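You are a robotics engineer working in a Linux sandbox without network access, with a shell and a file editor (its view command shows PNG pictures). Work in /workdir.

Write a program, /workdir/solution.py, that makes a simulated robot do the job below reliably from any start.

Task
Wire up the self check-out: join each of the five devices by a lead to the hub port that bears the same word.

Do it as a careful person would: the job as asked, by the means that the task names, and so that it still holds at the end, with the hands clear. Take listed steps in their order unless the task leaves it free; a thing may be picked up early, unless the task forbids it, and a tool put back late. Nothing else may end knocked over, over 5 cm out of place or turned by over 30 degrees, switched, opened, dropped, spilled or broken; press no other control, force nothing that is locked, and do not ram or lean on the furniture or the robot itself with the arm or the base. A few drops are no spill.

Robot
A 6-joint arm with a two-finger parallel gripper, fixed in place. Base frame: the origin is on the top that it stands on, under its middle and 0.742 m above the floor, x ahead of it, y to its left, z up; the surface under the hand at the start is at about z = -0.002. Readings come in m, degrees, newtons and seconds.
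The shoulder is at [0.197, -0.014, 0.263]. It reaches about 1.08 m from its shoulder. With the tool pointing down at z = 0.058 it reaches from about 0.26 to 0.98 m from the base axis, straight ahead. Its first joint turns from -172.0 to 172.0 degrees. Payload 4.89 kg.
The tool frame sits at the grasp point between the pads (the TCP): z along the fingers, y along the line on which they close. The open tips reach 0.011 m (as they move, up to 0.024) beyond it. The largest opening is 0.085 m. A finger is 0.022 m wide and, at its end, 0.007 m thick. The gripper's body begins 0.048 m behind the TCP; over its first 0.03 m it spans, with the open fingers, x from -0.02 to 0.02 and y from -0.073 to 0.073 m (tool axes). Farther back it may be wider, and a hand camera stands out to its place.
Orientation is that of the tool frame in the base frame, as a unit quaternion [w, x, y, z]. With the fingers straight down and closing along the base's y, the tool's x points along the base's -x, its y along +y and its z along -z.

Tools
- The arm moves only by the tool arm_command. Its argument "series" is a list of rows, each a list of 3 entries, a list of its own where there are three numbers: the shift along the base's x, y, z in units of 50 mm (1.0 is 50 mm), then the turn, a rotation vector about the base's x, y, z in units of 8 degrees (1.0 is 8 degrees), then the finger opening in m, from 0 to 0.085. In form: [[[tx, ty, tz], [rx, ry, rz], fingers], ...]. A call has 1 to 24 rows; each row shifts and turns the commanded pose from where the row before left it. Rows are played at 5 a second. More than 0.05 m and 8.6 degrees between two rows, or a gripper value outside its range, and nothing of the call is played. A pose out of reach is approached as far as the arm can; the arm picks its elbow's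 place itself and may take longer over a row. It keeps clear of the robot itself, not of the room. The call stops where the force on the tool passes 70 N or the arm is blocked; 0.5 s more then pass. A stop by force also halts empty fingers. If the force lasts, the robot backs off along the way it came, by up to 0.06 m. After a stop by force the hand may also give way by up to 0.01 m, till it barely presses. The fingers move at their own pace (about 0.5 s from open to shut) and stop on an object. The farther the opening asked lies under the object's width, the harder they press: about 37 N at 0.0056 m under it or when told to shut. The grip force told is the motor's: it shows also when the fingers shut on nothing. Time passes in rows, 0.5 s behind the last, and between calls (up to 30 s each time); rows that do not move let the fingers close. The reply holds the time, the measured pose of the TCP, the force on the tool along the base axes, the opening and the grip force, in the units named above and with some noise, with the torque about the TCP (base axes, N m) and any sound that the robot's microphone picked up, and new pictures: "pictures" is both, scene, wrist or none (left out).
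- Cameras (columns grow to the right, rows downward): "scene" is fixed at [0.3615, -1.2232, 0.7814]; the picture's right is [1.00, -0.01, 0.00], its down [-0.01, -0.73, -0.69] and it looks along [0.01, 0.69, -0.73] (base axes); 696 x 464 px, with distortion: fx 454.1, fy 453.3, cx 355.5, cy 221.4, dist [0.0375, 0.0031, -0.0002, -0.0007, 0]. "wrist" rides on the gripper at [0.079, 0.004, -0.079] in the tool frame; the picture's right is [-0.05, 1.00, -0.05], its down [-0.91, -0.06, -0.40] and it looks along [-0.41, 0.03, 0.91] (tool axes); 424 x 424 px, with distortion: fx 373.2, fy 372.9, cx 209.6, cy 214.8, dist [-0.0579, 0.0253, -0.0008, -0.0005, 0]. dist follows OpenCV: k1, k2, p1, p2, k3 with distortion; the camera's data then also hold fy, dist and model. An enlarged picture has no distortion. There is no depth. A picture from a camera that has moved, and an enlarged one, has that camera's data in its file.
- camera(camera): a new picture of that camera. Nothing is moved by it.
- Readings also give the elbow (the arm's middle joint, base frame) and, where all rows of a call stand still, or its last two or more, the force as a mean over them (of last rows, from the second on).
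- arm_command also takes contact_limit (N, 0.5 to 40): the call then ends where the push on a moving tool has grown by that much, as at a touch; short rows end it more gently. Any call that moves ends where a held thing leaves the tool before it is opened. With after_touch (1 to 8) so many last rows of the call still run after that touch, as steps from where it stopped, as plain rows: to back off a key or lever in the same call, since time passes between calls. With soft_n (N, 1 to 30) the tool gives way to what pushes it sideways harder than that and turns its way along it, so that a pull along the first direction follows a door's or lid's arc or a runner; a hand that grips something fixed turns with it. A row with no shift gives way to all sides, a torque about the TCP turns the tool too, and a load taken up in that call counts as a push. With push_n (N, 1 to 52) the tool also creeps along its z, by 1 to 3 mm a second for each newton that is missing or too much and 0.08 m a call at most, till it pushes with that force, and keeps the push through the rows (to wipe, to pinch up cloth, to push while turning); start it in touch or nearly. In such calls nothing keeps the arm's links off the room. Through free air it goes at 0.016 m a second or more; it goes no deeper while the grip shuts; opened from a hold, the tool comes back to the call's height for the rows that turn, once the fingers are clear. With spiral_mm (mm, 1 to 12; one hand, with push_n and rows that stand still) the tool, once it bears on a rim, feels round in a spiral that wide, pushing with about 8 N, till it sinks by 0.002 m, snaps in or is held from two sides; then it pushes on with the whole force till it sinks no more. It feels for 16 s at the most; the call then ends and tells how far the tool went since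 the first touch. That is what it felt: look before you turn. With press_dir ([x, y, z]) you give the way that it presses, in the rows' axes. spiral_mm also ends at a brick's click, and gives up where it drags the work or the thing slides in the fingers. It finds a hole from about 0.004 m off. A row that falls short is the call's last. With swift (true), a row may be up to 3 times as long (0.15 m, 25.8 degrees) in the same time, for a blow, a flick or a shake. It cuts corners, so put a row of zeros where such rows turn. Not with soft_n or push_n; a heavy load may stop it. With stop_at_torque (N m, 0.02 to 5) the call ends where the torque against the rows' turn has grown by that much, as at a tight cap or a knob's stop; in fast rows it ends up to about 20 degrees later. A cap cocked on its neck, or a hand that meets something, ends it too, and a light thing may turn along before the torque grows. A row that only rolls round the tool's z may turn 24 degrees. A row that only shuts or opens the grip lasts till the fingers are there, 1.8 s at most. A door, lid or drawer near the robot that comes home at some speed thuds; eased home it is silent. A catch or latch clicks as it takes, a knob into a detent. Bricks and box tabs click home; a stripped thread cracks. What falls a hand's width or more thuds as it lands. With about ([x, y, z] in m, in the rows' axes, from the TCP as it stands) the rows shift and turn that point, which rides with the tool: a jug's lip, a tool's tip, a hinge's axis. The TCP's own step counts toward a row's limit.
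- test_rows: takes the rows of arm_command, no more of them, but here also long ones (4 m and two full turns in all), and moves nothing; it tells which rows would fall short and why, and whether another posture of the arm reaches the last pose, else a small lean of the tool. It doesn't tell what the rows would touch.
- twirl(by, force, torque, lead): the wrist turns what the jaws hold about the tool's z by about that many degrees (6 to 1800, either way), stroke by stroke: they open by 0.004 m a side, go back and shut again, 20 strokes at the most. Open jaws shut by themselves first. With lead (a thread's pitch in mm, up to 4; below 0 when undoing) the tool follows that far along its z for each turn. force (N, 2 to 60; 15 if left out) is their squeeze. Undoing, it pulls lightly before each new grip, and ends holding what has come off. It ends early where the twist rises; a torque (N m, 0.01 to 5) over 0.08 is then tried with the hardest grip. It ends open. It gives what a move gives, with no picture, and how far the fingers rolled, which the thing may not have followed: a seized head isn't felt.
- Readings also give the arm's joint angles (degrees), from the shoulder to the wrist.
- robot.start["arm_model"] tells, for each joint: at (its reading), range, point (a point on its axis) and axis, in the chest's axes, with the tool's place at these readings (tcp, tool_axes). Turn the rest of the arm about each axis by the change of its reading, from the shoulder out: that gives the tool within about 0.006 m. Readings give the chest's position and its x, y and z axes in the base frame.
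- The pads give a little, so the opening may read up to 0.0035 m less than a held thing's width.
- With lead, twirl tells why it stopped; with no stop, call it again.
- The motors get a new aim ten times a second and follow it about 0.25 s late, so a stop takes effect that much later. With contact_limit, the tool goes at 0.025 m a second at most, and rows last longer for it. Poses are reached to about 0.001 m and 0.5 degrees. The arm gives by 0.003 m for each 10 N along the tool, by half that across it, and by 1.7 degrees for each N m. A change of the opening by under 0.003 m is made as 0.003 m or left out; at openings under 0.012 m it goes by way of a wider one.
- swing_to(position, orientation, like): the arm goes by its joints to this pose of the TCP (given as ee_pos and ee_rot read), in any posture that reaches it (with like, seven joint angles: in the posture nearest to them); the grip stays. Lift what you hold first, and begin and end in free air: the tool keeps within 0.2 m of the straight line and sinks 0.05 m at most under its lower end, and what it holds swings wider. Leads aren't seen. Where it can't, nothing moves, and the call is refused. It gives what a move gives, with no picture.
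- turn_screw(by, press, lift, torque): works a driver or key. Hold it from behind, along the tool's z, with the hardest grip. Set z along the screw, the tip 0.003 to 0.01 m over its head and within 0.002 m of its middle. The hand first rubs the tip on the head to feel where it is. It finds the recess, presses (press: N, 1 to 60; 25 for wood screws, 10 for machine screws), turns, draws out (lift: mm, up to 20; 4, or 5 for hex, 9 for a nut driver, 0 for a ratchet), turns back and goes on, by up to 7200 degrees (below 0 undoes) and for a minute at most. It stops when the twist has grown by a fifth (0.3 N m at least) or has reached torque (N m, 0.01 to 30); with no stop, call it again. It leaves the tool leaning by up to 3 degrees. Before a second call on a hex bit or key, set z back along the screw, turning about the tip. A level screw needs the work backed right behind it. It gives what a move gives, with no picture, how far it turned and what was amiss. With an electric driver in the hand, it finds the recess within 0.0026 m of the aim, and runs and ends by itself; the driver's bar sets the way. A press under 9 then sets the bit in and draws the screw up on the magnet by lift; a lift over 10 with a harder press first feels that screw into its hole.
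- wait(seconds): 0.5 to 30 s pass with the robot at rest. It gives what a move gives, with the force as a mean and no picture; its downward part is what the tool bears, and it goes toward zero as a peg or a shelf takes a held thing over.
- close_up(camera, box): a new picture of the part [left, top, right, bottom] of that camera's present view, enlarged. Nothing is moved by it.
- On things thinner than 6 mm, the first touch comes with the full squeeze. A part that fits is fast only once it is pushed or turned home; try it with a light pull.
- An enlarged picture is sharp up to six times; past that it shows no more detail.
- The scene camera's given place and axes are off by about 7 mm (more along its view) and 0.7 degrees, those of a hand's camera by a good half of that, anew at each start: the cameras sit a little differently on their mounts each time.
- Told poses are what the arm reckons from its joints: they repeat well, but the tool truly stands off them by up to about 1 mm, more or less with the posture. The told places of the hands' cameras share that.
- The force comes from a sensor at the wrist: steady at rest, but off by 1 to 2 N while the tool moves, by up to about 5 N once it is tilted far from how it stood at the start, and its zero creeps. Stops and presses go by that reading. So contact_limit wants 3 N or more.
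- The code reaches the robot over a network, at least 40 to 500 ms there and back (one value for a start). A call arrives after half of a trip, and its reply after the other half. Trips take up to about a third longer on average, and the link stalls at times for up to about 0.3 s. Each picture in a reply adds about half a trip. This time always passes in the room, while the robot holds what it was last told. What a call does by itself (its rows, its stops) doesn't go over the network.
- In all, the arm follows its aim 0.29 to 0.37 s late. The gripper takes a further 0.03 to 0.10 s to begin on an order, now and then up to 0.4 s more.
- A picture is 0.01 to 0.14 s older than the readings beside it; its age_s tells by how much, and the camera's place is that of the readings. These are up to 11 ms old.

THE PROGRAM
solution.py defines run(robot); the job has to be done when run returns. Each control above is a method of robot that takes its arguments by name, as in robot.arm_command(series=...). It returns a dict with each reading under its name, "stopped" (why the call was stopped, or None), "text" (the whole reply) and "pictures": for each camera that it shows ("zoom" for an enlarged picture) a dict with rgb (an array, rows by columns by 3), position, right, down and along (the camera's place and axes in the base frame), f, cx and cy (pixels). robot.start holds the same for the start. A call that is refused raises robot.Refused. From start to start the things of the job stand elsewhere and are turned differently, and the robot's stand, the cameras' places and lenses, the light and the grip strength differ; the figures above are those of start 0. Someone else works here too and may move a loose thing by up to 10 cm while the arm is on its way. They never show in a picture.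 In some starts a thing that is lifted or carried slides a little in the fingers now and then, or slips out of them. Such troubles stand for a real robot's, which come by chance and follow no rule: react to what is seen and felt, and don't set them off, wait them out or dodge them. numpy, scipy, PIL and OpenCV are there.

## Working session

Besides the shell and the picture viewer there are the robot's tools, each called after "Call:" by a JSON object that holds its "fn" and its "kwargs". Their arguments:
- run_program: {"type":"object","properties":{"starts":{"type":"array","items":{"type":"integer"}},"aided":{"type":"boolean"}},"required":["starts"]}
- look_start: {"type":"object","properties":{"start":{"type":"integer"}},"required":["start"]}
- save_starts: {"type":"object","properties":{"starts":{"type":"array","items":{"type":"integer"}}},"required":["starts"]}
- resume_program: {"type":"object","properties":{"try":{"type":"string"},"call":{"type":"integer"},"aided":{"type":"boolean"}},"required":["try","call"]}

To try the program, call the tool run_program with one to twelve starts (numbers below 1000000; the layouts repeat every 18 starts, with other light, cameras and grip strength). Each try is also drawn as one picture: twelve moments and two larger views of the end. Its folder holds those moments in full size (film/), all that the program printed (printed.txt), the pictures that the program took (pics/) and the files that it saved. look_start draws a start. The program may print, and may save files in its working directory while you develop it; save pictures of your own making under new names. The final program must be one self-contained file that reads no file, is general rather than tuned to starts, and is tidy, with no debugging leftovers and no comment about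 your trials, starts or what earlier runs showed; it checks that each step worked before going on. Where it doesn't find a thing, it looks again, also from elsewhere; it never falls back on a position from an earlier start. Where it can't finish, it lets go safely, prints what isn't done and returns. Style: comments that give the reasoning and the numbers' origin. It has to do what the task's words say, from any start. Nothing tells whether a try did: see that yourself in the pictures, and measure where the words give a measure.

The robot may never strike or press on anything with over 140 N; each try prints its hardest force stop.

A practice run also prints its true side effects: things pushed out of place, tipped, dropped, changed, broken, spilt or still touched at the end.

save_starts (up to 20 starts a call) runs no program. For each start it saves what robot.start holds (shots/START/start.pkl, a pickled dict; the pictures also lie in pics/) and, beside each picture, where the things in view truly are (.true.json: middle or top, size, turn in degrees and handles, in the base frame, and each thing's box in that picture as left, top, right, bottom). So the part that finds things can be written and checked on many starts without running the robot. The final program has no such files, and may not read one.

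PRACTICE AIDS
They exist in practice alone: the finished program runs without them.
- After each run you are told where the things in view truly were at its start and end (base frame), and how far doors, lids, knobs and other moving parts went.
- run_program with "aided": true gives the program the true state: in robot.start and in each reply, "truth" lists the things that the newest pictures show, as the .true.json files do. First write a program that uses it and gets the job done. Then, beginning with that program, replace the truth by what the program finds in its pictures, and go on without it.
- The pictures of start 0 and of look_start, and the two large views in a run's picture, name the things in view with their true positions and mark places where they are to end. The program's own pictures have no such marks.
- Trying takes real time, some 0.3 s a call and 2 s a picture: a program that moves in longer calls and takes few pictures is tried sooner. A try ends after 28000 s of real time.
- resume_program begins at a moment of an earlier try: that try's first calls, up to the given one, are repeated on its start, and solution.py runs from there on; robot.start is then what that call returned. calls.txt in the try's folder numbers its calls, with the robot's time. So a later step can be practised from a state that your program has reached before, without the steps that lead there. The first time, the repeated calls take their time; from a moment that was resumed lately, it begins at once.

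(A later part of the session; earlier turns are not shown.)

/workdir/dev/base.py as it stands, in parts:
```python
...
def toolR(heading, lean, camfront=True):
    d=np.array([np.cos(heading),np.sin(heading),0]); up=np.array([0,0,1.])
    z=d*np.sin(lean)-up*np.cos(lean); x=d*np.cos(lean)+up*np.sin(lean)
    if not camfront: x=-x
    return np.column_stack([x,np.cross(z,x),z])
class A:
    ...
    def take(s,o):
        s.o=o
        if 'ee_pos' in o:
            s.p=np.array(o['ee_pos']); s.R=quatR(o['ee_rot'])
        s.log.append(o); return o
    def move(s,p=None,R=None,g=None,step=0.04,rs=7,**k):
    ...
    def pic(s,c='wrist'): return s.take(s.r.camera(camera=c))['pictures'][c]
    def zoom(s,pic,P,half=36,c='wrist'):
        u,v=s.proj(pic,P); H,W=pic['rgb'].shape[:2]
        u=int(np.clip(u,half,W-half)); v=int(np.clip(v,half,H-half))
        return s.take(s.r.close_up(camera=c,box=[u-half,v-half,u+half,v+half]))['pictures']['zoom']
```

View /workdir/v/a.png

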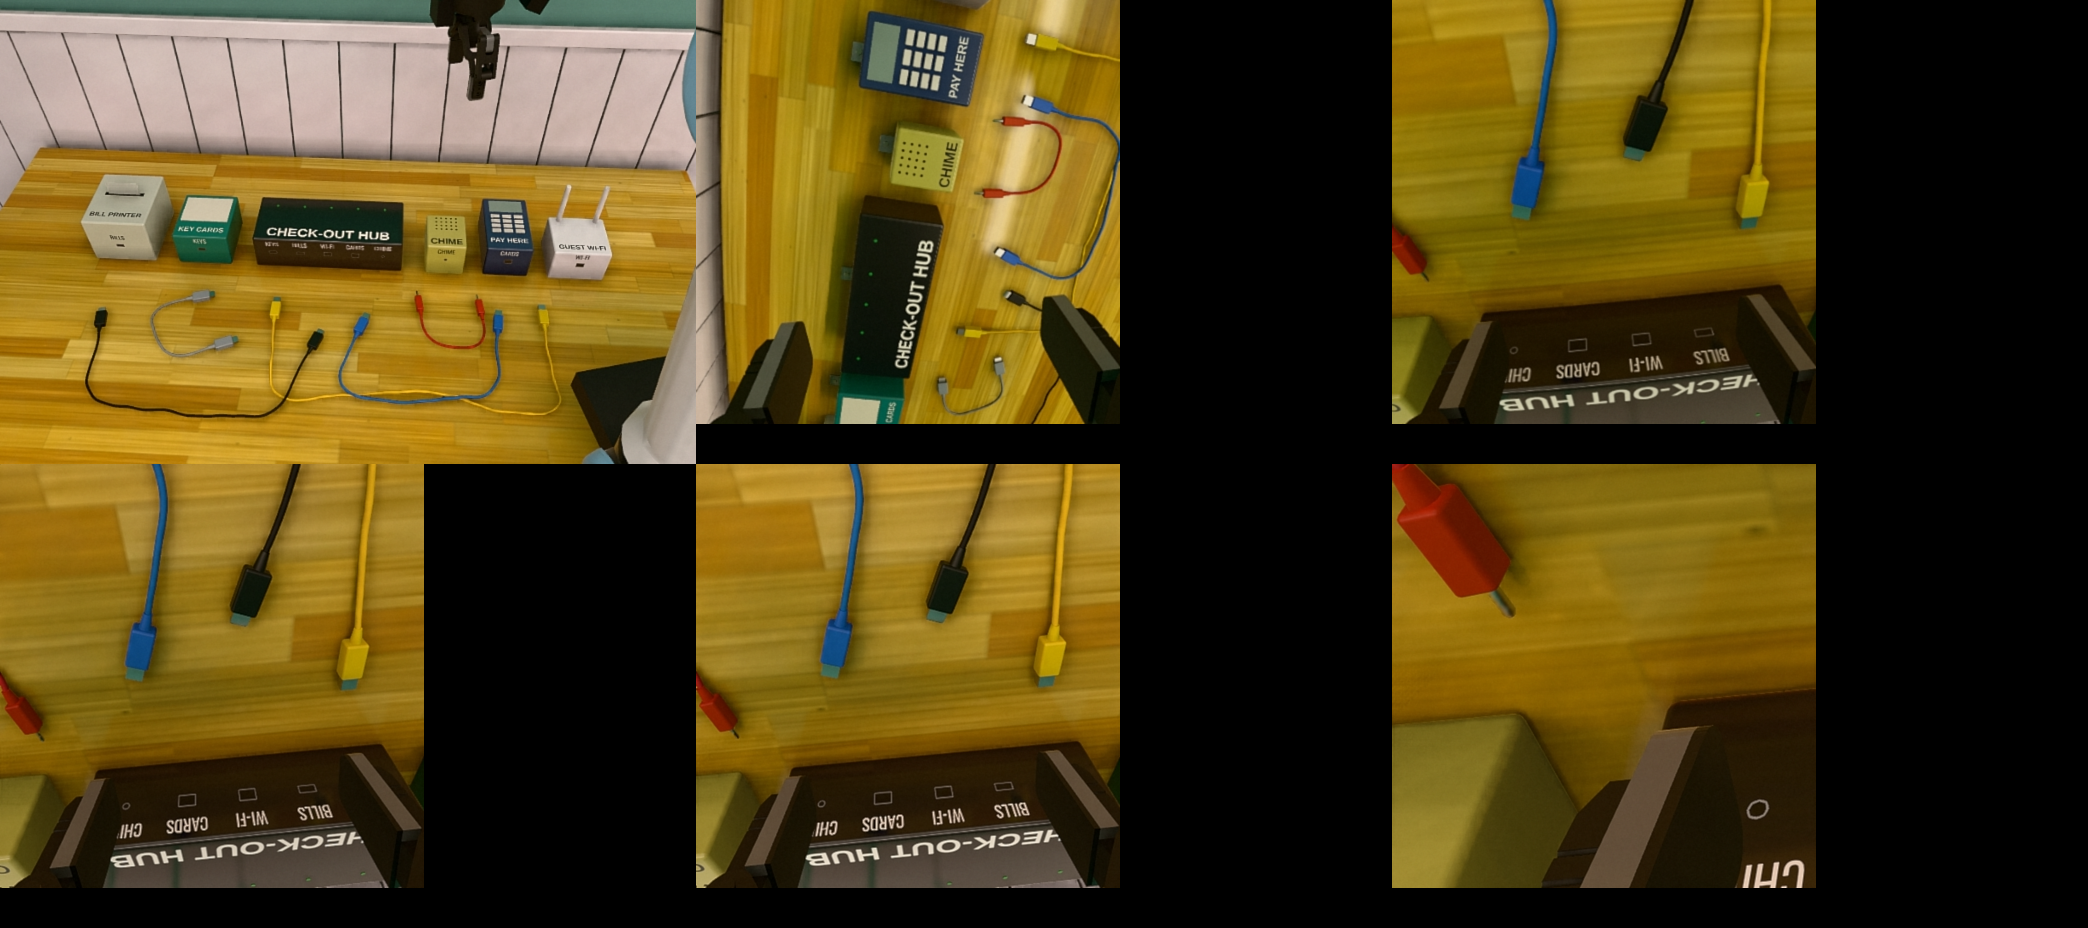

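View /workdir/v/b.png

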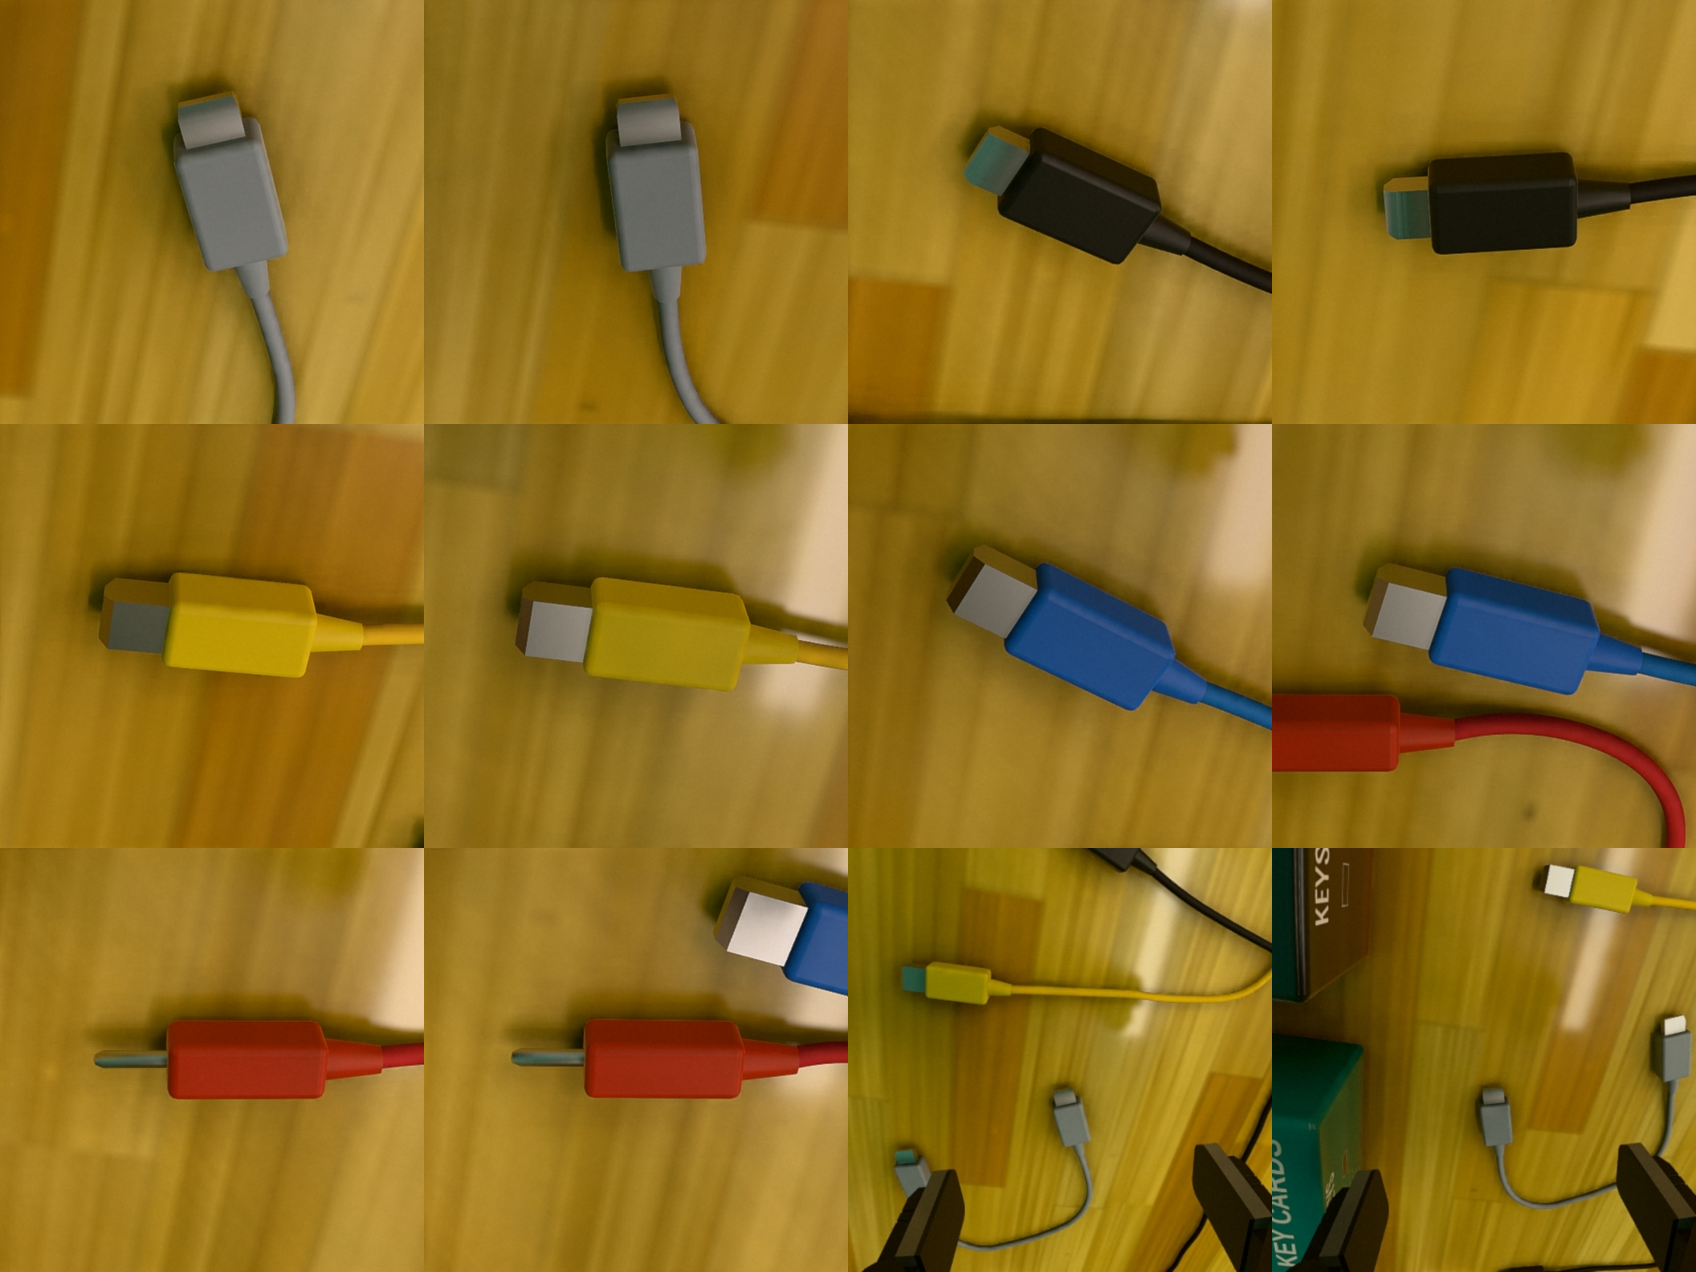

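```bash
cd /workdir; cat > v/tri.py <<'E'
import pickle, numpy as np, cv2
S=[pickle.load(open(f'shots/{i}/start.pkl','rb')) for i in range(18)]
def ray(i,u,v):
    p=S[i]['pictures']['scene']; u-=696*(i%2); v-=464*((i%6)//2)
    K=np.array([[p['f'],0,p['cx']],[0,p['fy'],p['cy']],[0,0,1]])
    x,y=cv2.undistortPoints(np.array([[[u,v]]],float),K,p['dist'])[0,0]
    d=p['right']*x+p['down']*y+p['along']; return p['position'],d/np.linalg.norm(d)
def tri(*o):
    A=0;b=0
    for k in o:
        c,d=ray(*k); M=np.eye(3)-np.outer(d,d); A=A+M; b=b+M@c
    return np.linalg.solve(A,b).round(3)
def onz(i,u,v,z):
    c,d=ray(i,u,v); return (c+d*(z-c[2])/d[2]).round(3)
print('A',tri((1,922,180),(11,879,1153),(14,197,681),(8,168,809),(0,271,119),(6,571,373),(5,1237,1206),(10,523,1103)))
print('Abot',tri((1,924,192),(11,879,1174),(14,197,698),(10,522,1120)))
print('B',tri((1,815,257),(14,52,753),(0,164,119)))
print('C',tri((4,656,1088),(10,687,1167)))
print('pole foot',onz(1,802,240,0.1),onz(4,545,1050,0.1))
print('rear edge',onz(6,40,149,0),onz(6,690,171,0),'hub front',onz(6,257,268,0),onz(6,402,270,0))
print('rear edge',onz(2,66,643,0),onz(2,655,676,0),'hub front',onz(2,244,738,0),onz(2,391,746,0))
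print('rear edge',onz(16,196,1018,0),onz(16,160,1391,0),'hub front',onz(16,319,1228,0),onz(16,305,1130,0))
for i in range(18): print(i,S[i]['arm_model']['point'][:2],S[i]['chest position'],S[i]['arm_model']['range']==S[0]['arm_model']['range'],S[i]['joint angles'],S[i]['pictures']['wrist']['dist'])
ims=[S[i]['pictures']['wrist']['rgb'] for i in range(18)]
m=np.vstack([np.hstack(ims[6*j:6*j+6]) for j in range(3)])
cv2.imwrite('v/a.png',cv2.resize(m[...,::-1],None,fx=.7,fy=.7,interpolation=cv2.INTER_AREA))
E
python3 v/tri.py
```

```text
A [ 0.147 -0.204  0.097]
Abot [ 0.152 -0.18   0.056]
B [-0.114 -0.219  0.108]
C [0.09  0.135 0.087]
pole foot [-0.095 -0.149  0.1  ] [-0.025 -0.111  0.1  ]
rear edge [ 0.959 -0.975  0.   ] [-0.317 -0.634 -0.   ] hub front [ 0.553 -0.562  0.   ] [ 0.308 -0.505  0.   ]
rear edge [ 1.139 -0.82   0.   ] [-0.145 -0.678  0.   ] hub front [ 0.682 -0.471  0.   ] [ 0.415 -0.448  0.   ]
rear edge [-0.117 -0.76  -0.   ] [ 0.984 -0.715 -0.   ] hub front [ 0.684 -0.397  0.   ] [ 0.389 -0.419  0.   ]
0 [[0.06, 0.0, 0.0], [0.1973, -0.0142, 0.0]] [0.0, 0.0001, 0.263] True [-95.9, 2.3, 0.0, 99.4, 101.6, 90.0, -95.9] [-0.0579  0.0253 -0.0008 -0.0005  0.    ]
1 [[0.06, 0.0, 0.0], [0.1944, 0.0313, 0.0]] [-0.0, -0.0002, 0.2629] True [-76.9, 11.5, 0.0, 102.9, 114.4, 90.0, -76.9] [-0.095   0.042  -0.0025 -0.0009  0.    ]
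2 [[0.06, 0.0, 0.0], [0.1913, 0.0424, 0.0]] [-0.0, 0.0001, 0.2628] True [-72.1, -12.9, 0.0, 115.9, 103.0, 90.1, -72.2] [-0.0678  0.0022  0.0007  0.0012  0.    ]
3 [[0.06, 0.0, 0.0], [0.1957, -0.025, 0.0]] [0.0001, -0.0002, 0.263] True [-100.4, 13.9, 0.0, 87.1, 101.0, 90.0, -100.4] [-0.1027  0.0306  0.0008  0.0004  0.    ]
4 [[0.06, 0.0, 0.0], [0.1979, 0.0061, 0.0]] [-0.0, -0.0, 0.263] True [-87.5, 0.7, 0.0, 114.2, 114.9, 90.0, -87.4] [-0.0399 -0.0011 -0.0024  0.0004  0.    ]
5 [[0.06, 0.0, 0.0], [0.1943, 0.0316, 0.0]] [0.0001, -0.0001, 0.2629] True [-76.8, 0.1, 0.0, 109.9, 110.0, 90.0, -76.8] [-0.0313  0.0162  0.0005  0.0018  0.    ]
6 [[0.06, 0.0, 0.0], [0.1977, 0.0088, 0.0]] [-0.0, -0.0, 0.2628] True [-86.4, 10.4, 0.0, 91.0, 101.4, 90.0, -86.4] [-0.0955  0.0217 -0.0014 -0.0012  0.    ]
7 [[0.06, 0.0, 0.0], [0.0848, 0.1357, 0.0]] [-0.0, 0.0001, 0.2632] True [-10.4, 10.3, 0.0, 99.5, 109.8, 90.0, -10.4] [-0.032   0.0083  0.0013 -0.0004  0.    ]
8 [[0.06, 0.0, 0.0], [0.1861, 0.0561, 0.0]] [0.0001, 0.0001, 0.2629] True [-66.0, 12.6, 0.0, 90.5, 103.2, 90.0, -66.3] [-0.0717  0.0214  0.0001 -0.0017  0.    ]
9 [[0.06, 0.0, 0.0], [0.1685, 0.0853, 0.0]] [-0.0, -0.0001, 0.263] True [-51.8, 11.8, 0.0, 92.2, 104.0, 90.0, -51.8] [-0.0984  0.0085  0.0006 -0.0011  0.    ]
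10 [[0.06, 0.0, 0.0], [0.1556, 0.0995, 0.0]] [0.0001, -0.0001, 0.2632] True [-43.8, -9.0, 0.0, 126.2, 117.2, 90.0, -43.9] [-0.0324  0.0282 -0.0027  0.0002  0.    ]
11 [[0.06, 0.0, 0.0], [0.1936, -0.0346, 0.0]] [-0.0001, 0.0, 0.263] True [-104.5, 11.6, 0.0, 88.0, 99.6, 90.0, -104.5] [-0.0655  0.0262 -0.002   0.0001  0.    ]
12 [[0.06, 0.0, 0.0], [0.1938, 0.0337, 0.0]] [0.0001, -0.0001, 0.2629] True [-75.9, 4.8, 0.0, 101.9, 106.5, 90.0, -75.8] [-0.0541  0.0125  0.0009 -0.0004  0.    ]
13 [[0.06, 0.0, 0.0], [0.198, -0.0019, 0.0]] [-0.0002, 0.0001, 0.2631] True [-90.8, 15.6, 0.0, 89.8, 105.5, 90.0, -90.8] [-0.0474  0.0082  0.0014  0.0006  0.    ]
14 [[0.06, 0.0, 0.0], [0.1976, -0.0101, 0.0]] [0.0001, 0.0, 0.2629] True [-94.2, 9.3, 0.0, 96.7, 105.9, 90.0, -94.2] [-0.032   0.004   0.0004  0.0006  0.    ]
15 [[0.06, 0.0, 0.0], [0.1857, -0.057, 0.0]] [-0.0, -0.0001, 0.2632] True [-114.4, 12.9, 0.0, 101.3, 114.2, 90.1, -114.3] [-0.0979  0.0205 -0.0018  0.0004  0.    ]
16 [[0.06, 0.0, 0.0], [0.1217, 0.1234, 0.0]] [-0.0001, -0.0, 0.2629] True [-26.6, -5.6, 0.0, 114.0, 108.4, 90.0, -26.5] [-0.0256 -0.0141 -0.0008 -0.0013  0.    ]
17 [[0.06, 0.0, 0.0], [0.1905, 0.0448, 0.0]] [0.0002, 0.0001, 0.2628] True [-71.1, -4.1, 0.0, 106.7, 102.6, 90.0, -71.1] [-0.0819  0.0103 -0.0008 -0.0007  0.    ]
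```

View /workdir/v/a.png

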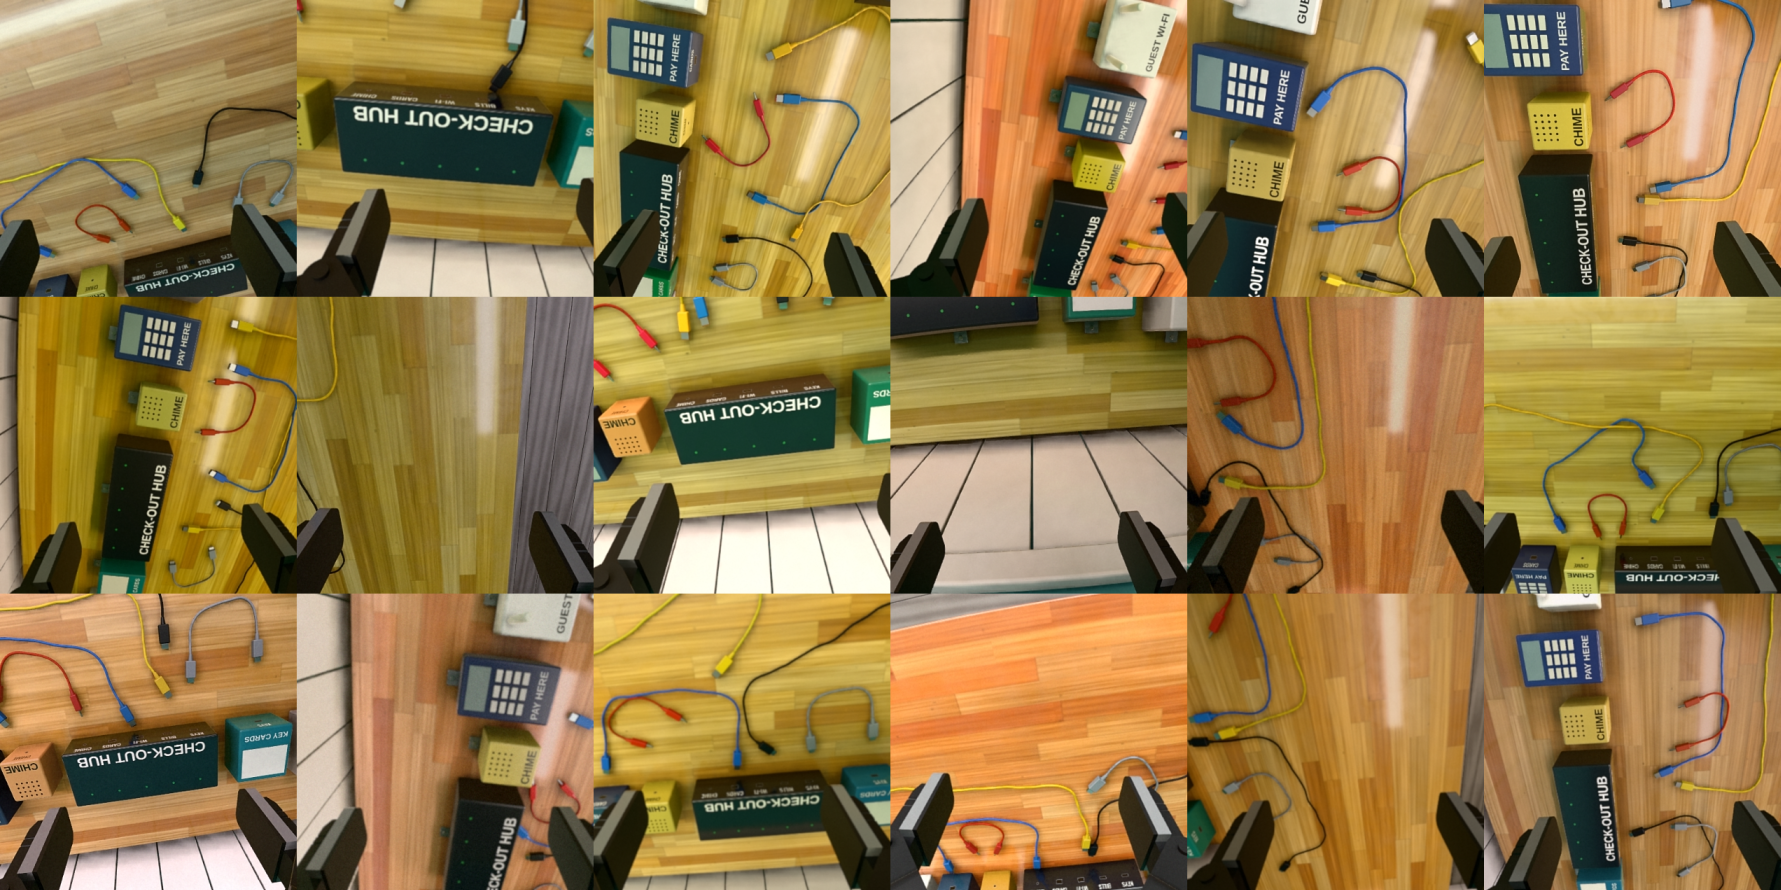

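```bash
cd /workdir; mkdir -p src; cat > src/a_head.py <<'E'
import itertools

import cv2
import numpy as np
from scipy import ndimage, optimize
from scipy.spatial.transform import Rotation

UP = np.array([0.0, 0.0, 1.0])
MM = 0.001


# ---------------------------------------------------------------- geometry

def unit(v):
    v = np.asarray(v, float)
    return v / np.linalg.norm(v, axis=-1, keepdims=True)


def turn(axis, degrees):
    """Rotation matrix of so many degrees about an axis."""
    return Rotation.from_rotvec(unit(axis) * np.radians(degrees)).as_matrix()


def from_rotvec(v):
    return Rotation.from_rotvec(v).as_matrix()


def to_rotvec(rot):
    return Rotation.from_matrix(rot).as_rotvec()


def angle_between(a, b):
    return np.degrees(np.arccos(np.clip(unit(a) @ unit(b), -1, 1)))


class Pose:
    """A frame: its origin p and its axes, the columns of R."""

    def __init__(self, p=(0, 0, 0), rot=np.eye(3)):
        self.p, self.R = np.array(p, float), np.array(rot, float)

    def __matmul__(self, other):
        return Pose(self.p + self.R @ other.p, self.R @ other.R)

    def inverse(self):
        return Pose(-self.R.T @ self.p, self.R.T)

    def out(self, points):
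        """Points given in this frame, told in its parent frame."""
        return np.asarray(points, float) @ self.R.T + self.p

    def into(self, points):
        """Points given in the parent frame, told in this one."""
        return (np.asarray(points, float) - self.p) @ self.R

    def shifted(self, by):
        return Pose(self.p + by, self.R)


def level_pose(p, heading):
    """A frame with z up whose x points along the heading (degrees)."""
    return Pose(p, turn(UP, heading))


def heading_of(direction):
    return np.degrees(np.arctan2(direction[1], direction[0]))


def pose_of(reply):
    w, x, y, z = reply["ee_rot"]
    return Pose(reply["ee_pos"], Rotation.from_quat([x, y, z, w]).as_matrix())


def grid(frame, first, second, axes=(0, 1)):
    """Base-frame points of a grid laid along two axes of a frame."""
    return (frame.p + np.asarray(first)[:, None, None] * frame.R[:, axes[0]]
            + np.asarray(second)[None, :, None] * frame.R[:, axes[1]])


class View:
    """A picture with the camera that took it."""

    def __init__(self, picture, correction=Pose()):
        self.rgb = picture["rgb"].astype(np.float32)
        self.focal = np.array([picture["f"], picture.get("fy", picture["f"])])
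        self.centre = np.array([picture["cx"], picture["cy"]])
        self.dist = np.array(picture.get("dist", np.zeros(5)), float)
        axes = np.column_stack([picture[k] for k in ("right", "down", "along")])
        self.told = Pose(picture["position"], Rotation.from_matrix(axes).as_matrix())
        self.pose = self.told @ correction

    def project(self, points):
        """Pixels (column, row) of points; far outside for those not in front of the lens."""
        local = self.pose.into(points)
        depth = np.maximum(local[..., 2], 1e-6)
        x, y = local[..., 0] / depth, local[..., 1] / depth
        k1, k2, p1, p2, k3 = self.dist
        r2 = np.minimum(x * x + y * y, 1.2)     # the lens model holds inside the picture only
        gain = 1 + r2 * (k1 + r2 * (k2 + r2 * k3))
        x, y = np.clip(x, -9, 9), np.clip(y, -9, 9)
        bent = np.stack([x * gain + 2 * p1 * x * y + p2 * (r2 + 2 * x * x),
                         y * gain + 2 * p2 * x * y + p1 * (r2 + 2 * y * y)], -1)
        return bent * self.focal + self.centre

    def local_rays(self, pixels):
        """Unit directions of pixels in the camera's own frame."""
        flat = (np.reshape(pixels, (-1, 1, 2)) - self.centre) / self.focal
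        flat = cv2.undistortPoints(flat, np.eye(3), self.dist)[:, 0]
        return unit(np.column_stack([flat, np.ones(len(flat))]))

    def shows(self, points, margin=0):
        pixels = self.project(points)
        size = np.array(self.rgb.shape[1::-1])
        return np.all((pixels >= margin) & (pixels <= size - 1 - margin), -1)

    def sample(self, points, image=None):
        """The picture (or an image made from it) at a 2-D array of points."""
        return cv2.remap(self.rgb if image is None else image,
                         self.project(points).astype(np.float32), None,
                         cv2.INTER_LINEAR, borderMode=cv2.BORDER_REPLICATE)

E
cat > src/c_hub.py <<'E'

# ---------------------------------------------------------------- finding the hub

HUB_SIZE = (0.10, 0.26, 0.06)       # depth, length, height


def box_kernel(half, heading, x_range, y_range, cell):
    """A kernel that averages over a turned rectangle."""
    x, y = np.mgrid[-half:half + 1, -half:half + 1] * cell
    c, s = np.cos(np.radians(heading)), np.sin(np.radians(heading))
    weight = 1.0
    for along, (low, high) in ((c * x + s * y, x_range), (c * y - s * x, y_range)):
        weight = weight * np.clip(np.minimum(along - low, high - along) / cell + 0.5, 0, 1)
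    return (weight / weight.sum()).astype(np.float32)


def hub_guesses(view):
    """Likely frames of the hub's front foot (x into the hub), the best first."""
    cell = 0.005
    span = np.arange(-1.1, 1.1, cell)
    floor = grid(Pose(), span, span)
    reach = np.linalg.norm(floor, axis=-1)
    workspace = view.shows(floor) & (reach > 0.35) & (reach < 1.0)
    if not workspace.any():
        return []
    red = view.rgb[..., 0]
    wood = np.median(view.sample(floor, red)[workspace])
    layers = [cv2.morphologyEx(view.sample(floor + z * UP, red), cv2.MORPH_OPEN, np.ones((5, 5)))
              for z in np.linspace(0.005, HUB_SIZE[2] - 0.005, 3)]
    dark = np.clip(1.6 - 1.8 * np.max(layers, 0) / wood, 0, 1).astype(np.float32)
    dark[~view.shows(floor)] = 0.5
    depth, length = HUB_SIZE[0] / 2, HUB_SIZE[1] / 2
    headings = np.arange(0, 180, 3)
    scores = []
    for heading in headings:
        def mean(x_range, y_range):
            return cv2.filter2D(dark, -1, box_kernel(36, heading, x_range, y_range, cell))
        sides = np.maximum(mean((depth, depth + 0.04), (-length, length)),
                           mean((-depth - 0.04, -depth), (-length, length)))
        ends = (mean((-depth, depth), (length, length + 0.02))
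                + mean((-depth, depth), (-length - 0.02, -length))) / 2
        scores.append((mean((-depth, depth), (-length, length)) - 0.75 * sides - 0.25 * ends) * workspace)
    best, which = np.max(scores, 0), np.argmax(scores, 0)
    guesses = []
    for _ in range(3):
        at = np.unravel_index(best.argmax(), best.shape)
        if best[at] < 0.2:
            break
        hub = level_pose(floor[at], headings[which[at]])
        if hub.R[:, 0] @ hub.p < 0:                 # the ports face the robot's side
            hub = level_pose(hub.p, headings[which[at]] + 180)
        guesses.append((best[at], hub.shifted(-depth * hub.R[:, 0])))
        best[np.linalg.norm(floor - floor[at], axis=-1) < 0.12] = 0
    return guesses

E
cat > v/t_hub.py <<'E'
import pickle,time
exec(open('src/a_head.py').read()+open('src/c_hub.py').read())
ims=[]
for i in range(18):
    s=pickle.load(open(f'shots/{i}/start.pkl','rb'))
    v=View(s['pictures']['scene']); t=time.time(); g=hub_guesses(v)
    print(i,[(round(float(a),2),b.p.round(3)[:2].tolist(),round(heading_of(b.R[:,0]))) for a,b in g],round(time.time()-t,1))
    h=g[0][1]
    im=v.sample(grid(h,np.arange(0.2,-0.1,-0.002),np.arange(0.55,-0.55,-0.002))).astype(np.uint8).copy()
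    cv2.line(im,(275-65,100),(275+65,100),(255,0,255))
    ims.append(im)
cv2.imwrite('v/a.png',np.vstack([np.hstack(ims[3*j:3*j+3]) for j in range(6)])[...,::-1])
E
python3 v/t_hub.py
```

```text
0 [(0.68, [0.511, -0.425], 12), (0.55, [0.477, -0.285], 18), (0.34, [0.595, -0.759], 36)] 3.1
1 [(0.59, [0.331, -0.53], -12), (0.52, [0.564, 0.55], -24), (0.51, [0.345, -0.363], 3)] 2.9
2 [(0.49, [0.71, -0.47], -84), (0.45, [0.19, -0.452], -3), (0.4, [0.517, -0.472], -75)] 3.0
3 [(0.53, [0.438, -0.557], -105), (0.49, [0.598, -0.58], -93), (0.38, [-0.362, -0.427], -42)] 2.8
4 [(0.6, [-0.16, -0.49], 174), (0.59, [0.465, -0.521], -102), (0.55, [-0.69, -0.12], -84)] 2.9
5 [(0.66, [0.523, -0.47], -93), (0.61, [-0.02, -0.917], -27), (0.54, [0.006, -0.812], -9)] 2.9
6 [(0.66, [0.43, -0.537], -108), (0.47, [0.59, -0.57], -96), (0.36, [0.071, -0.542], -9)] 2.9
7 [(0.48, [0.78, -0.355], -84), (0.3, [0.67, -0.365], -96), (0.29, [0.278, -0.382], -42)] 2.9
8 [(0.61, [0.455, -0.485], 6), (0.48, [0.431, -0.34], 12), (0.33, [0.497, -0.742], -75)] 3.0
9 [(0.57, [0.295, -0.493], 3), (0.49, [0.276, -0.305], 12), (0.34, [0.295, -0.77], -6)] 3.2
10 [(0.58, [0.54, -0.43], -84), (0.57, [-0.665, -0.306], -78), (0.53, [-0.553, -0.272], -75)] 3.2
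11 [(0.39, [0.391, -0.325], 12), (0.38, [0.385, -0.495], 0), (0.35, [0.467, -0.725], -87)] 3.2
12 [(0.6, [0.386, -0.463], 9), (0.54, [0.673, 0.132], -33), (0.53, [0.371, -0.31], 12)] 3.2
13 [(0.52, [0.662, -0.5], -87), (0.52, [0.515, -0.49], -96), (0.48, [-0.688, -0.262], -75)] 3.1
14 [(0.64, [0.35, -0.51], 6), (0.57, [0.327, -0.38], 18), (0.51, [0.646, -0.109], -39)] 3.1
15 [(0.56, [0.396, -0.403], 9), (0.5, [0.364, -0.3], 24), (0.42, [0.405, -0.515], 0)] 3.1
16 [(0.64, [0.508, -0.42], -93), (0.5, [-0.47, -0.07], -90), (0.45, [0.62, -0.415], -84)] 3.1
17 [(0.57, [0.593, -0.395], -93), (0.56, [-0.05, -0.435], 180), (0.5, [-0.57, -0.302], -72)] 3.1
```

View /workdir/v/a.png

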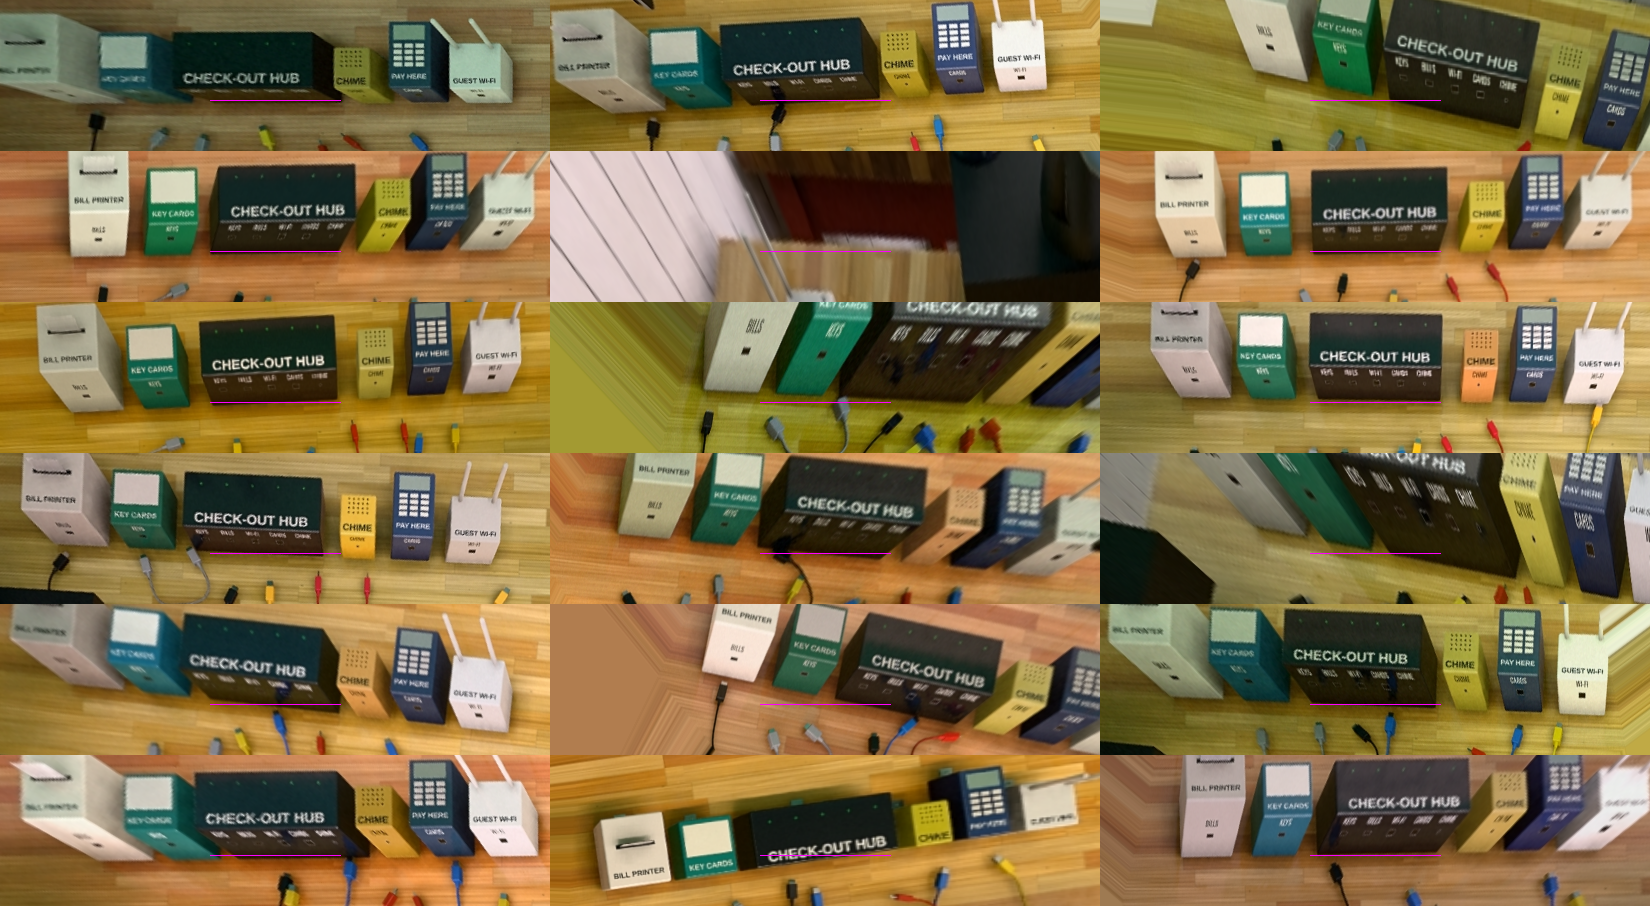

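```bash
cd /workdir; cat > dev/e2.py <<'E'
def run(robot):
    a=A(robot)
    h=np.radians(-104)
    def st(tag,o=None):
        o=o or a.o; print(tag,o['clock'],np.round((a.p-a.cp)*1000,1),np.round(np.degrees(Rot.from_matrix(a.R@a.cR.T).as_rotvec()),2),o['ft_force'],o['grip_width'],o['grip_force'])
    sc=robot.start['pictures']['scene']
    P=np.array([0.45,-0.35,0.3])
    # gripper side and front views, square to the scene camera
    los=P-sc['position']; los/=np.linalg.norm(los)
    x=np.cross(los,[0,0,1.]); x/=np.linalg.norm(x); z=np.cross(los,x)
    if z[2]>0: z=-z
    R=np.column_stack([x,np.cross(z,x),z])
    a.move(P+0.06*z,R,g=0.016); st('move'); a.take(robot.wait(seconds=0.5)); st('wait')
    a.move(); st('zero'); a.move(); st('zero')
    a.zoom(sc,P,130,'scene')
    R2=R@Rot.from_rotvec([0,0,-np.pi/2]).as_matrix()
    a.move(None,R2); st('move'); a.zoom(sc,P,130,'scene')
    a.move(None,R2,g=0.035); a.zoom(sc,P,130,'scene')
    a.move(None,R2,g=0.0); st('shut'); a.zoom(sc,P,130,'scene')
    a.move([0.35,-0.36,0.06],toolR(h,0,False),g=0.016); st('move'); a.pic()
    for g in (0.016,0.035,0.0):
        a.move([0.35,-0.36,0.035],g=g); st('above')
        o=a.move([0.35,-0.36,0.01],step=0.002,contact_limit=4); print(o['text'])
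        a.take(robot.wait(seconds=0.5)); st('wait'); print(a.p)
        a.move(); st('zero'); print(a.p)
    a.move([0.35,-0.36,0.06]); st('up')
    for tgt in ([0.2,-0.15,0.03],[0.22,-0.15,0.03],[0.25,-0.1,0.03],[0.1,-0.26,0.03],[0.1,-0.3,0.03],[1.0,-0.3,0.03]):
        d=(np.array(tgt)-a.cp)/0.05
        print(tgt,robot.test_rows(series=[[[0,0,4],[0,0,0],0.03],[[d[0],d[1],0],[0,0,0],0.03],[[0,0,d[2]-4],[0,0,0],0.03]]))
    print(robot.test_rows(series=[[[0,0,4],[0,0,0],0.03]]))
    pickle.dump(a.log,open('log.pkl','wb'))
E
cat dev/base.py dev/e2.py > solution.py
```

```text
(no output)
```

Call:
{"fn": "run_program", "kwargs": {"starts": [6]}}

```text
start 6: the program ran to its end; ended at 49 s after 34 calls; force stops 0; side effects: none; picture: runs/003_start6/film.png
truly, at the start (base frame, m): grey lead middle [0.702, -0.463, 0.001]; grey plug middle [0.622, -0.421, 0.004], turned 99.0 degrees; grey plug middle [0.654, -0.521, 0.004], turned 91.0 degrees; black lead middle [0.683, -0.349, 0.002]; black plug middle [0.481, -0.397, 0.004], turned 145.0 degrees; black plug middle [0.812, -0.506, 0.004], turned 177.0 degrees; yellow lead middle [0.347, -0.294, 0.002]; yellow plug middle [0.535, -0.469, 0.005], turned 167.0 degrees; yellow plug middle [0.115, -0.369, 0.005], turned 166.0 degrees; blue lead middle [0.337, -0.297, 0.004]; blue plug middle [0.404, -0.411, 0.005], turned 145.0 degrees; blue plug middle [0.19, -0.373, 0.005], turned 158.0 degrees; red lead middle [0.264, -0.365, 0.001]; red plug middle [0.303, -0.437, 0.004], turned 174.0 degrees; red plug middle [0.208, -0.409, 0.004], turned 173.0 degrees
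truly, at the end (base frame, m): grey lead middle [0.702, -0.463, 0.001]; grey plug middle [0.622, -0.421, 0.004], turned 99.0 degrees; grey plug middle [0.654, -0.521, 0.004], turned 91.0 degrees; black lead middle [0.683, -0.349, 0.002]; black plug middle [0.481, -0.397, 0.004], turned 145.0 degrees; black plug middle [0.812, -0.506, 0.004], turned 177.0 degrees; yellow lead middle [0.347, -0.294, 0.002]; yellow plug middle [0.535, -0.469, 0.005], turned 167.0 degrees; yellow plug middle [0.115, -0.369, 0.005], turned 166.0 degrees; blue lead middle [0.337, -0.297, 0.004]; blue plug middle [0.404, -0.411, 0.005], turned 145.0 degrees; blue plug middle [0.19, -0.373, 0.005], turned 158.0 degrees; red lead middle [0.264, -0.365, 0.001]; red plug middle [0.303, -0.437, 0.004], turned 174.0 degrees; red plug middle [0.208, -0.409, 0.004], turned 173.0 degrees

[0.2, -0.15, 0.03] {'stopped': None, 'text': 'would fall short: row 2, 3 (row 2: joint 6 at its end (1 is at the shoulder); short by 0.151 m and 1.0 degrees; no clear posture reaches the last pose from here; it does with the tool turned by [4.0, -10.0, -10.0] degrees about the base axes)', 'would fall short': 'row 2, 3 (row 2: joint 6 at its end (1 is at the shoulder); short by 0.151 m and 1.0 degrees; no clear posture reaches the last pose from here; it does with the tool turned by [4.0, -10.0, -10.0] degrees about the base axes)', 'pictures': {}}
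[0.22, -0.15, 0.03] {'stopped': None, 'text': 'would fall short: row 2, 3 (row 2: joint 6 at its end (1 is at the shoulder); short by 0.074 m and 1.0 degrees; no clear posture reaches the last pose from here; it does with the tool turned by [4.0, -10.0, -10.0] degrees about the base axes)', 'would fall short': 'row 2, 3 (row 2: joint 6 at its end (1 is at the shoulder); short by 0.074 m and 1.0 degrees; no clear posture reaches the last pose from here; it does with the tool turned by [4.0, -10.0, -10.0] degrees about the base axes)', 'pictures': {}}
[0.25, -0.1, 0.03] {'stopped': None, 'text': 'every row is in reach', 'every row is in reach': '', 'pictures': {}}
[0.1, -0.26, 0.03] {'stopped': None, 'text': 'would fall short: row 2, 3 (row 2: joint 6 at its end (1 is at the shoulder); short by 0.248 m and 1.0 degrees; another posture of the arm reaches the last pose)', 'would fall short': 'row 2, 3 (row 2: joint 6 at its end (1 is at the shoulder); short by 0.248 m and 1.0 degrees; another posture of the arm reaches the last pose)', 'pictures': {}}
[0.1, -0.3, 0.03] {'stopped': None, 'text': 'would fall short: row 2, 3 (row 2: joint 6 at its end (1 is at the shoulder); short by 0.237 m and 1.0 degrees; another posture of the arm reaches the last pose)', 'would fall short': 'row 2, 3 (row 2: joint 6 at its end (1 is at the shoulder); short by 0.237 m and 1.0 degrees; another posture of the arm reaches the last pose)', 'pictures': {}}
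[1.0, -0.3, 0.03] {'stopped': None, 'text': 'would fall short: row 2, 3 (row 2: joint 3 at its end (1 is at the shoulder); short by 0.391 m and 0.0 degrees; no clear posture reaches the last pose from here)', 'would fall short': 'row 2, 3 (row 2: joint 3 at its end (1 is at the shoulder); short by 0.391 m and 0.0 degrees; no clear posture reaches the last pose from here)', 'pictures': {}}
{'stopped': None, 'text': 'every row is in reach', 'every row is in reach': '', 'pictures': {}}
```

```bash
cd /workdir; grep -v -e 'would fall' -e chest -e elbow runs/003_start6/printed.txt | head -70; cat > v/g.py <<'E'
import pickle
exec(open('src/a_head.py').read())
L=pickle.load(open('runs/003_start6/log.pkl','rb'))
ims=[];k=0
for o in L:
    if 'ee_pos' in o: T=pose_of(o)
    if 'zoom' in o['pictures']:
        v=View(o['pictures']['zoom'])
        zs=np.arange(-0.22,0.05,0.0005); xs=np.arange(-0.1,0.14,0.0005) if k==0 else np.arange(-0.09,0.09,0.0005)
        im=v.sample(grid(T,zs,xs,(2,0 if k==0 else 1)))
        im=(255*(im/255)**0.5).astype(np.uint8)
        for z in np.arange(-0.22,0.05,0.02):
            r=int(round((z-zs[0])/0.0005)); im[r,::3]=(255,0,255) if abs(z)<1e-6 else (0,255,0); cv2.putText(im,'%d'%round(z*1000),(0,r),0,0.35,(255,0,0))
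        for x in np.arange(-0.08,xs[-1],0.02):
            r=int(round((x-xs[0])/0.0005)); im[::3,r]=(255,0,255) if abs(x)<1e-6 else (0,255,0)
        ims.append(im);k+=1
cv2.imwrite('v/a.png',np.hstack(ims)[...,::-1])
E
python3 v/g.py
```

```text
move 2.7 [ 0.1 -0.7 -0.3] [0.   0.08 0.28] [-1.2, -0.6, 0.7] 0.0159 0.0
wait 4.1 [ 0.1 -0.8 -0.3] [ 0.1  -0.03  0.24] [-1.3, -0.6, 0.7] 0.0159 0.1
zero 5.4 [ 0.1 -0.8 -0.3] [ 0.1  -0.03  0.24] [-1.6, -0.8, 0.8] 0.0159 0.1
zero 6.7 [ 0.1 -0.8 -0.3] [ 0.1  -0.03  0.24] [-1.3, -0.8, 0.7] 0.0159 0.2
move 11.1 [ 0.1 -0.6 -0.6] [-0.01 -0.24 -0.14] [-1.0, -0.9, 1.0] 0.0159 0.0
shut 15.3 [ 0.  -0.6 -0.6] [ 0.   -0.09 -0.08] [-0.9, -0.9, 1.0] 0.0 20.8
move 19.2 [ 94.6  46.5 172.4] [  10.4    58.36 -139.66] [-1.0, 0.9, 0.9] 0.0159 0.1
above 21.2 [ 94.2  46.6 171.4] [  10.52   58.44 -139.63] [-1.3, 0.6, 1.5] 0.0159 0.0
clock: 24.9
ee_pos: [0.4444, -0.3134, 0.182]
ee_rot: [-0.282, 0.742, -0.553, -0.253]
ft_force: [-0.9, 0.6, 1.0]
torque: [-0.14, -0.17, -0.1]
grip_width: 0.0159
grip_force: 0.1
joint angles: [-62.7, 29.3, 0.0, 93.3, 80.3, 74.7, -175.3]
joints allow a turn about the tool's z of: [350.0, 0.0]
wait 26.3 [ 94.4  46.6 171.9] [  10.4    58.36 -139.66] [-0.9, 0.7, 1.2] 0.0159 0.0
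[ 0.4444 -0.3134  0.1819]
zero 27.6 [ 94.4  46.6 171.9] [  10.4    58.36 -139.66] [-1.2, 0.5, 1.4] 0.0159 0.1
[ 0.4444 -0.3134  0.1819]
above 29.5 [ 94.3  46.8 172. ] [  10.4    58.36 -139.66] [-1.2, 0.3, 0.7] 0.0348 0.1
clock: 33.1
ee_pos: [0.4441, -0.3135, 0.1824]
ee_rot: [-0.282, 0.742, -0.553, -0.253]
ft_force: [-1.7, 0.5, 1.4]
torque: [-0.18, -0.24, -0.15]
grip_width: 0.0348
grip_force: 0.1
joint angles: [-62.7, 29.3, 0.0, 93.3, 80.3, 74.7, -175.3]
joints allow a turn about the tool's z of: [350.0, 0.0]
wait 34.5 [ 94.1  46.5 172.4] [  10.4    58.36 -139.66] [-1.4, 0.1, 1.2] 0.0348 0.1
[ 0.4441 -0.3135  0.1824]
zero 35.8 [ 94.1  46.5 172.4] [  10.4    58.36 -139.66] [-1.8, 0.2, 1.0] 0.0348 0.1
[ 0.4441 -0.3135  0.1824]
above 37.8 [ 94.3  46.3 172.2] [  10.4    58.36 -139.66] [-1.2, 0.2, 0.5] 0.0 21.6
clock: 41.4
ee_pos: [0.4442, -0.3136, 0.1826]
ee_rot: [-0.282, 0.742, -0.553, -0.253]
ft_force: [-0.6, 0.7, 1.1]
torque: [-0.16, -0.15, -0.06]
grip_width: 0.0
grip_force: 21.1
joint angles: [-62.7, 29.3, 0.0, 93.3, 80.3, 74.7, -175.3]
joints allow a turn about the tool's z of: [350.0, 0.0]
wait 42.8 [ 94.1  46.4 172.6] [  10.4    58.36 -139.66] [-0.9, 0.5, 1.0] 0.0 21.4
[ 0.4441 -0.3136  0.1826]
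zero 44.2 [ 94.1  46.4 172.6] [  10.4    58.36 -139.66] [-0.5, 0.6, 0.8] 0.0 21.3
[ 0.4441 -0.3136  0.1826]
up 45.7 [ 94.   46.5 172.6] [  10.38   58.17 -139.73] [-1.4, 0.2, 0.5] 0.0 20.4
[0.25, -0.1, 0.03] {'stopped': None, 'text': 'every row is in reach', 'every row is in reach': '', 'pictures': {}}
{'stopped': None, 'text': 'every row is in reach', 'every row is in reach': '', 'pictures': {}}
```

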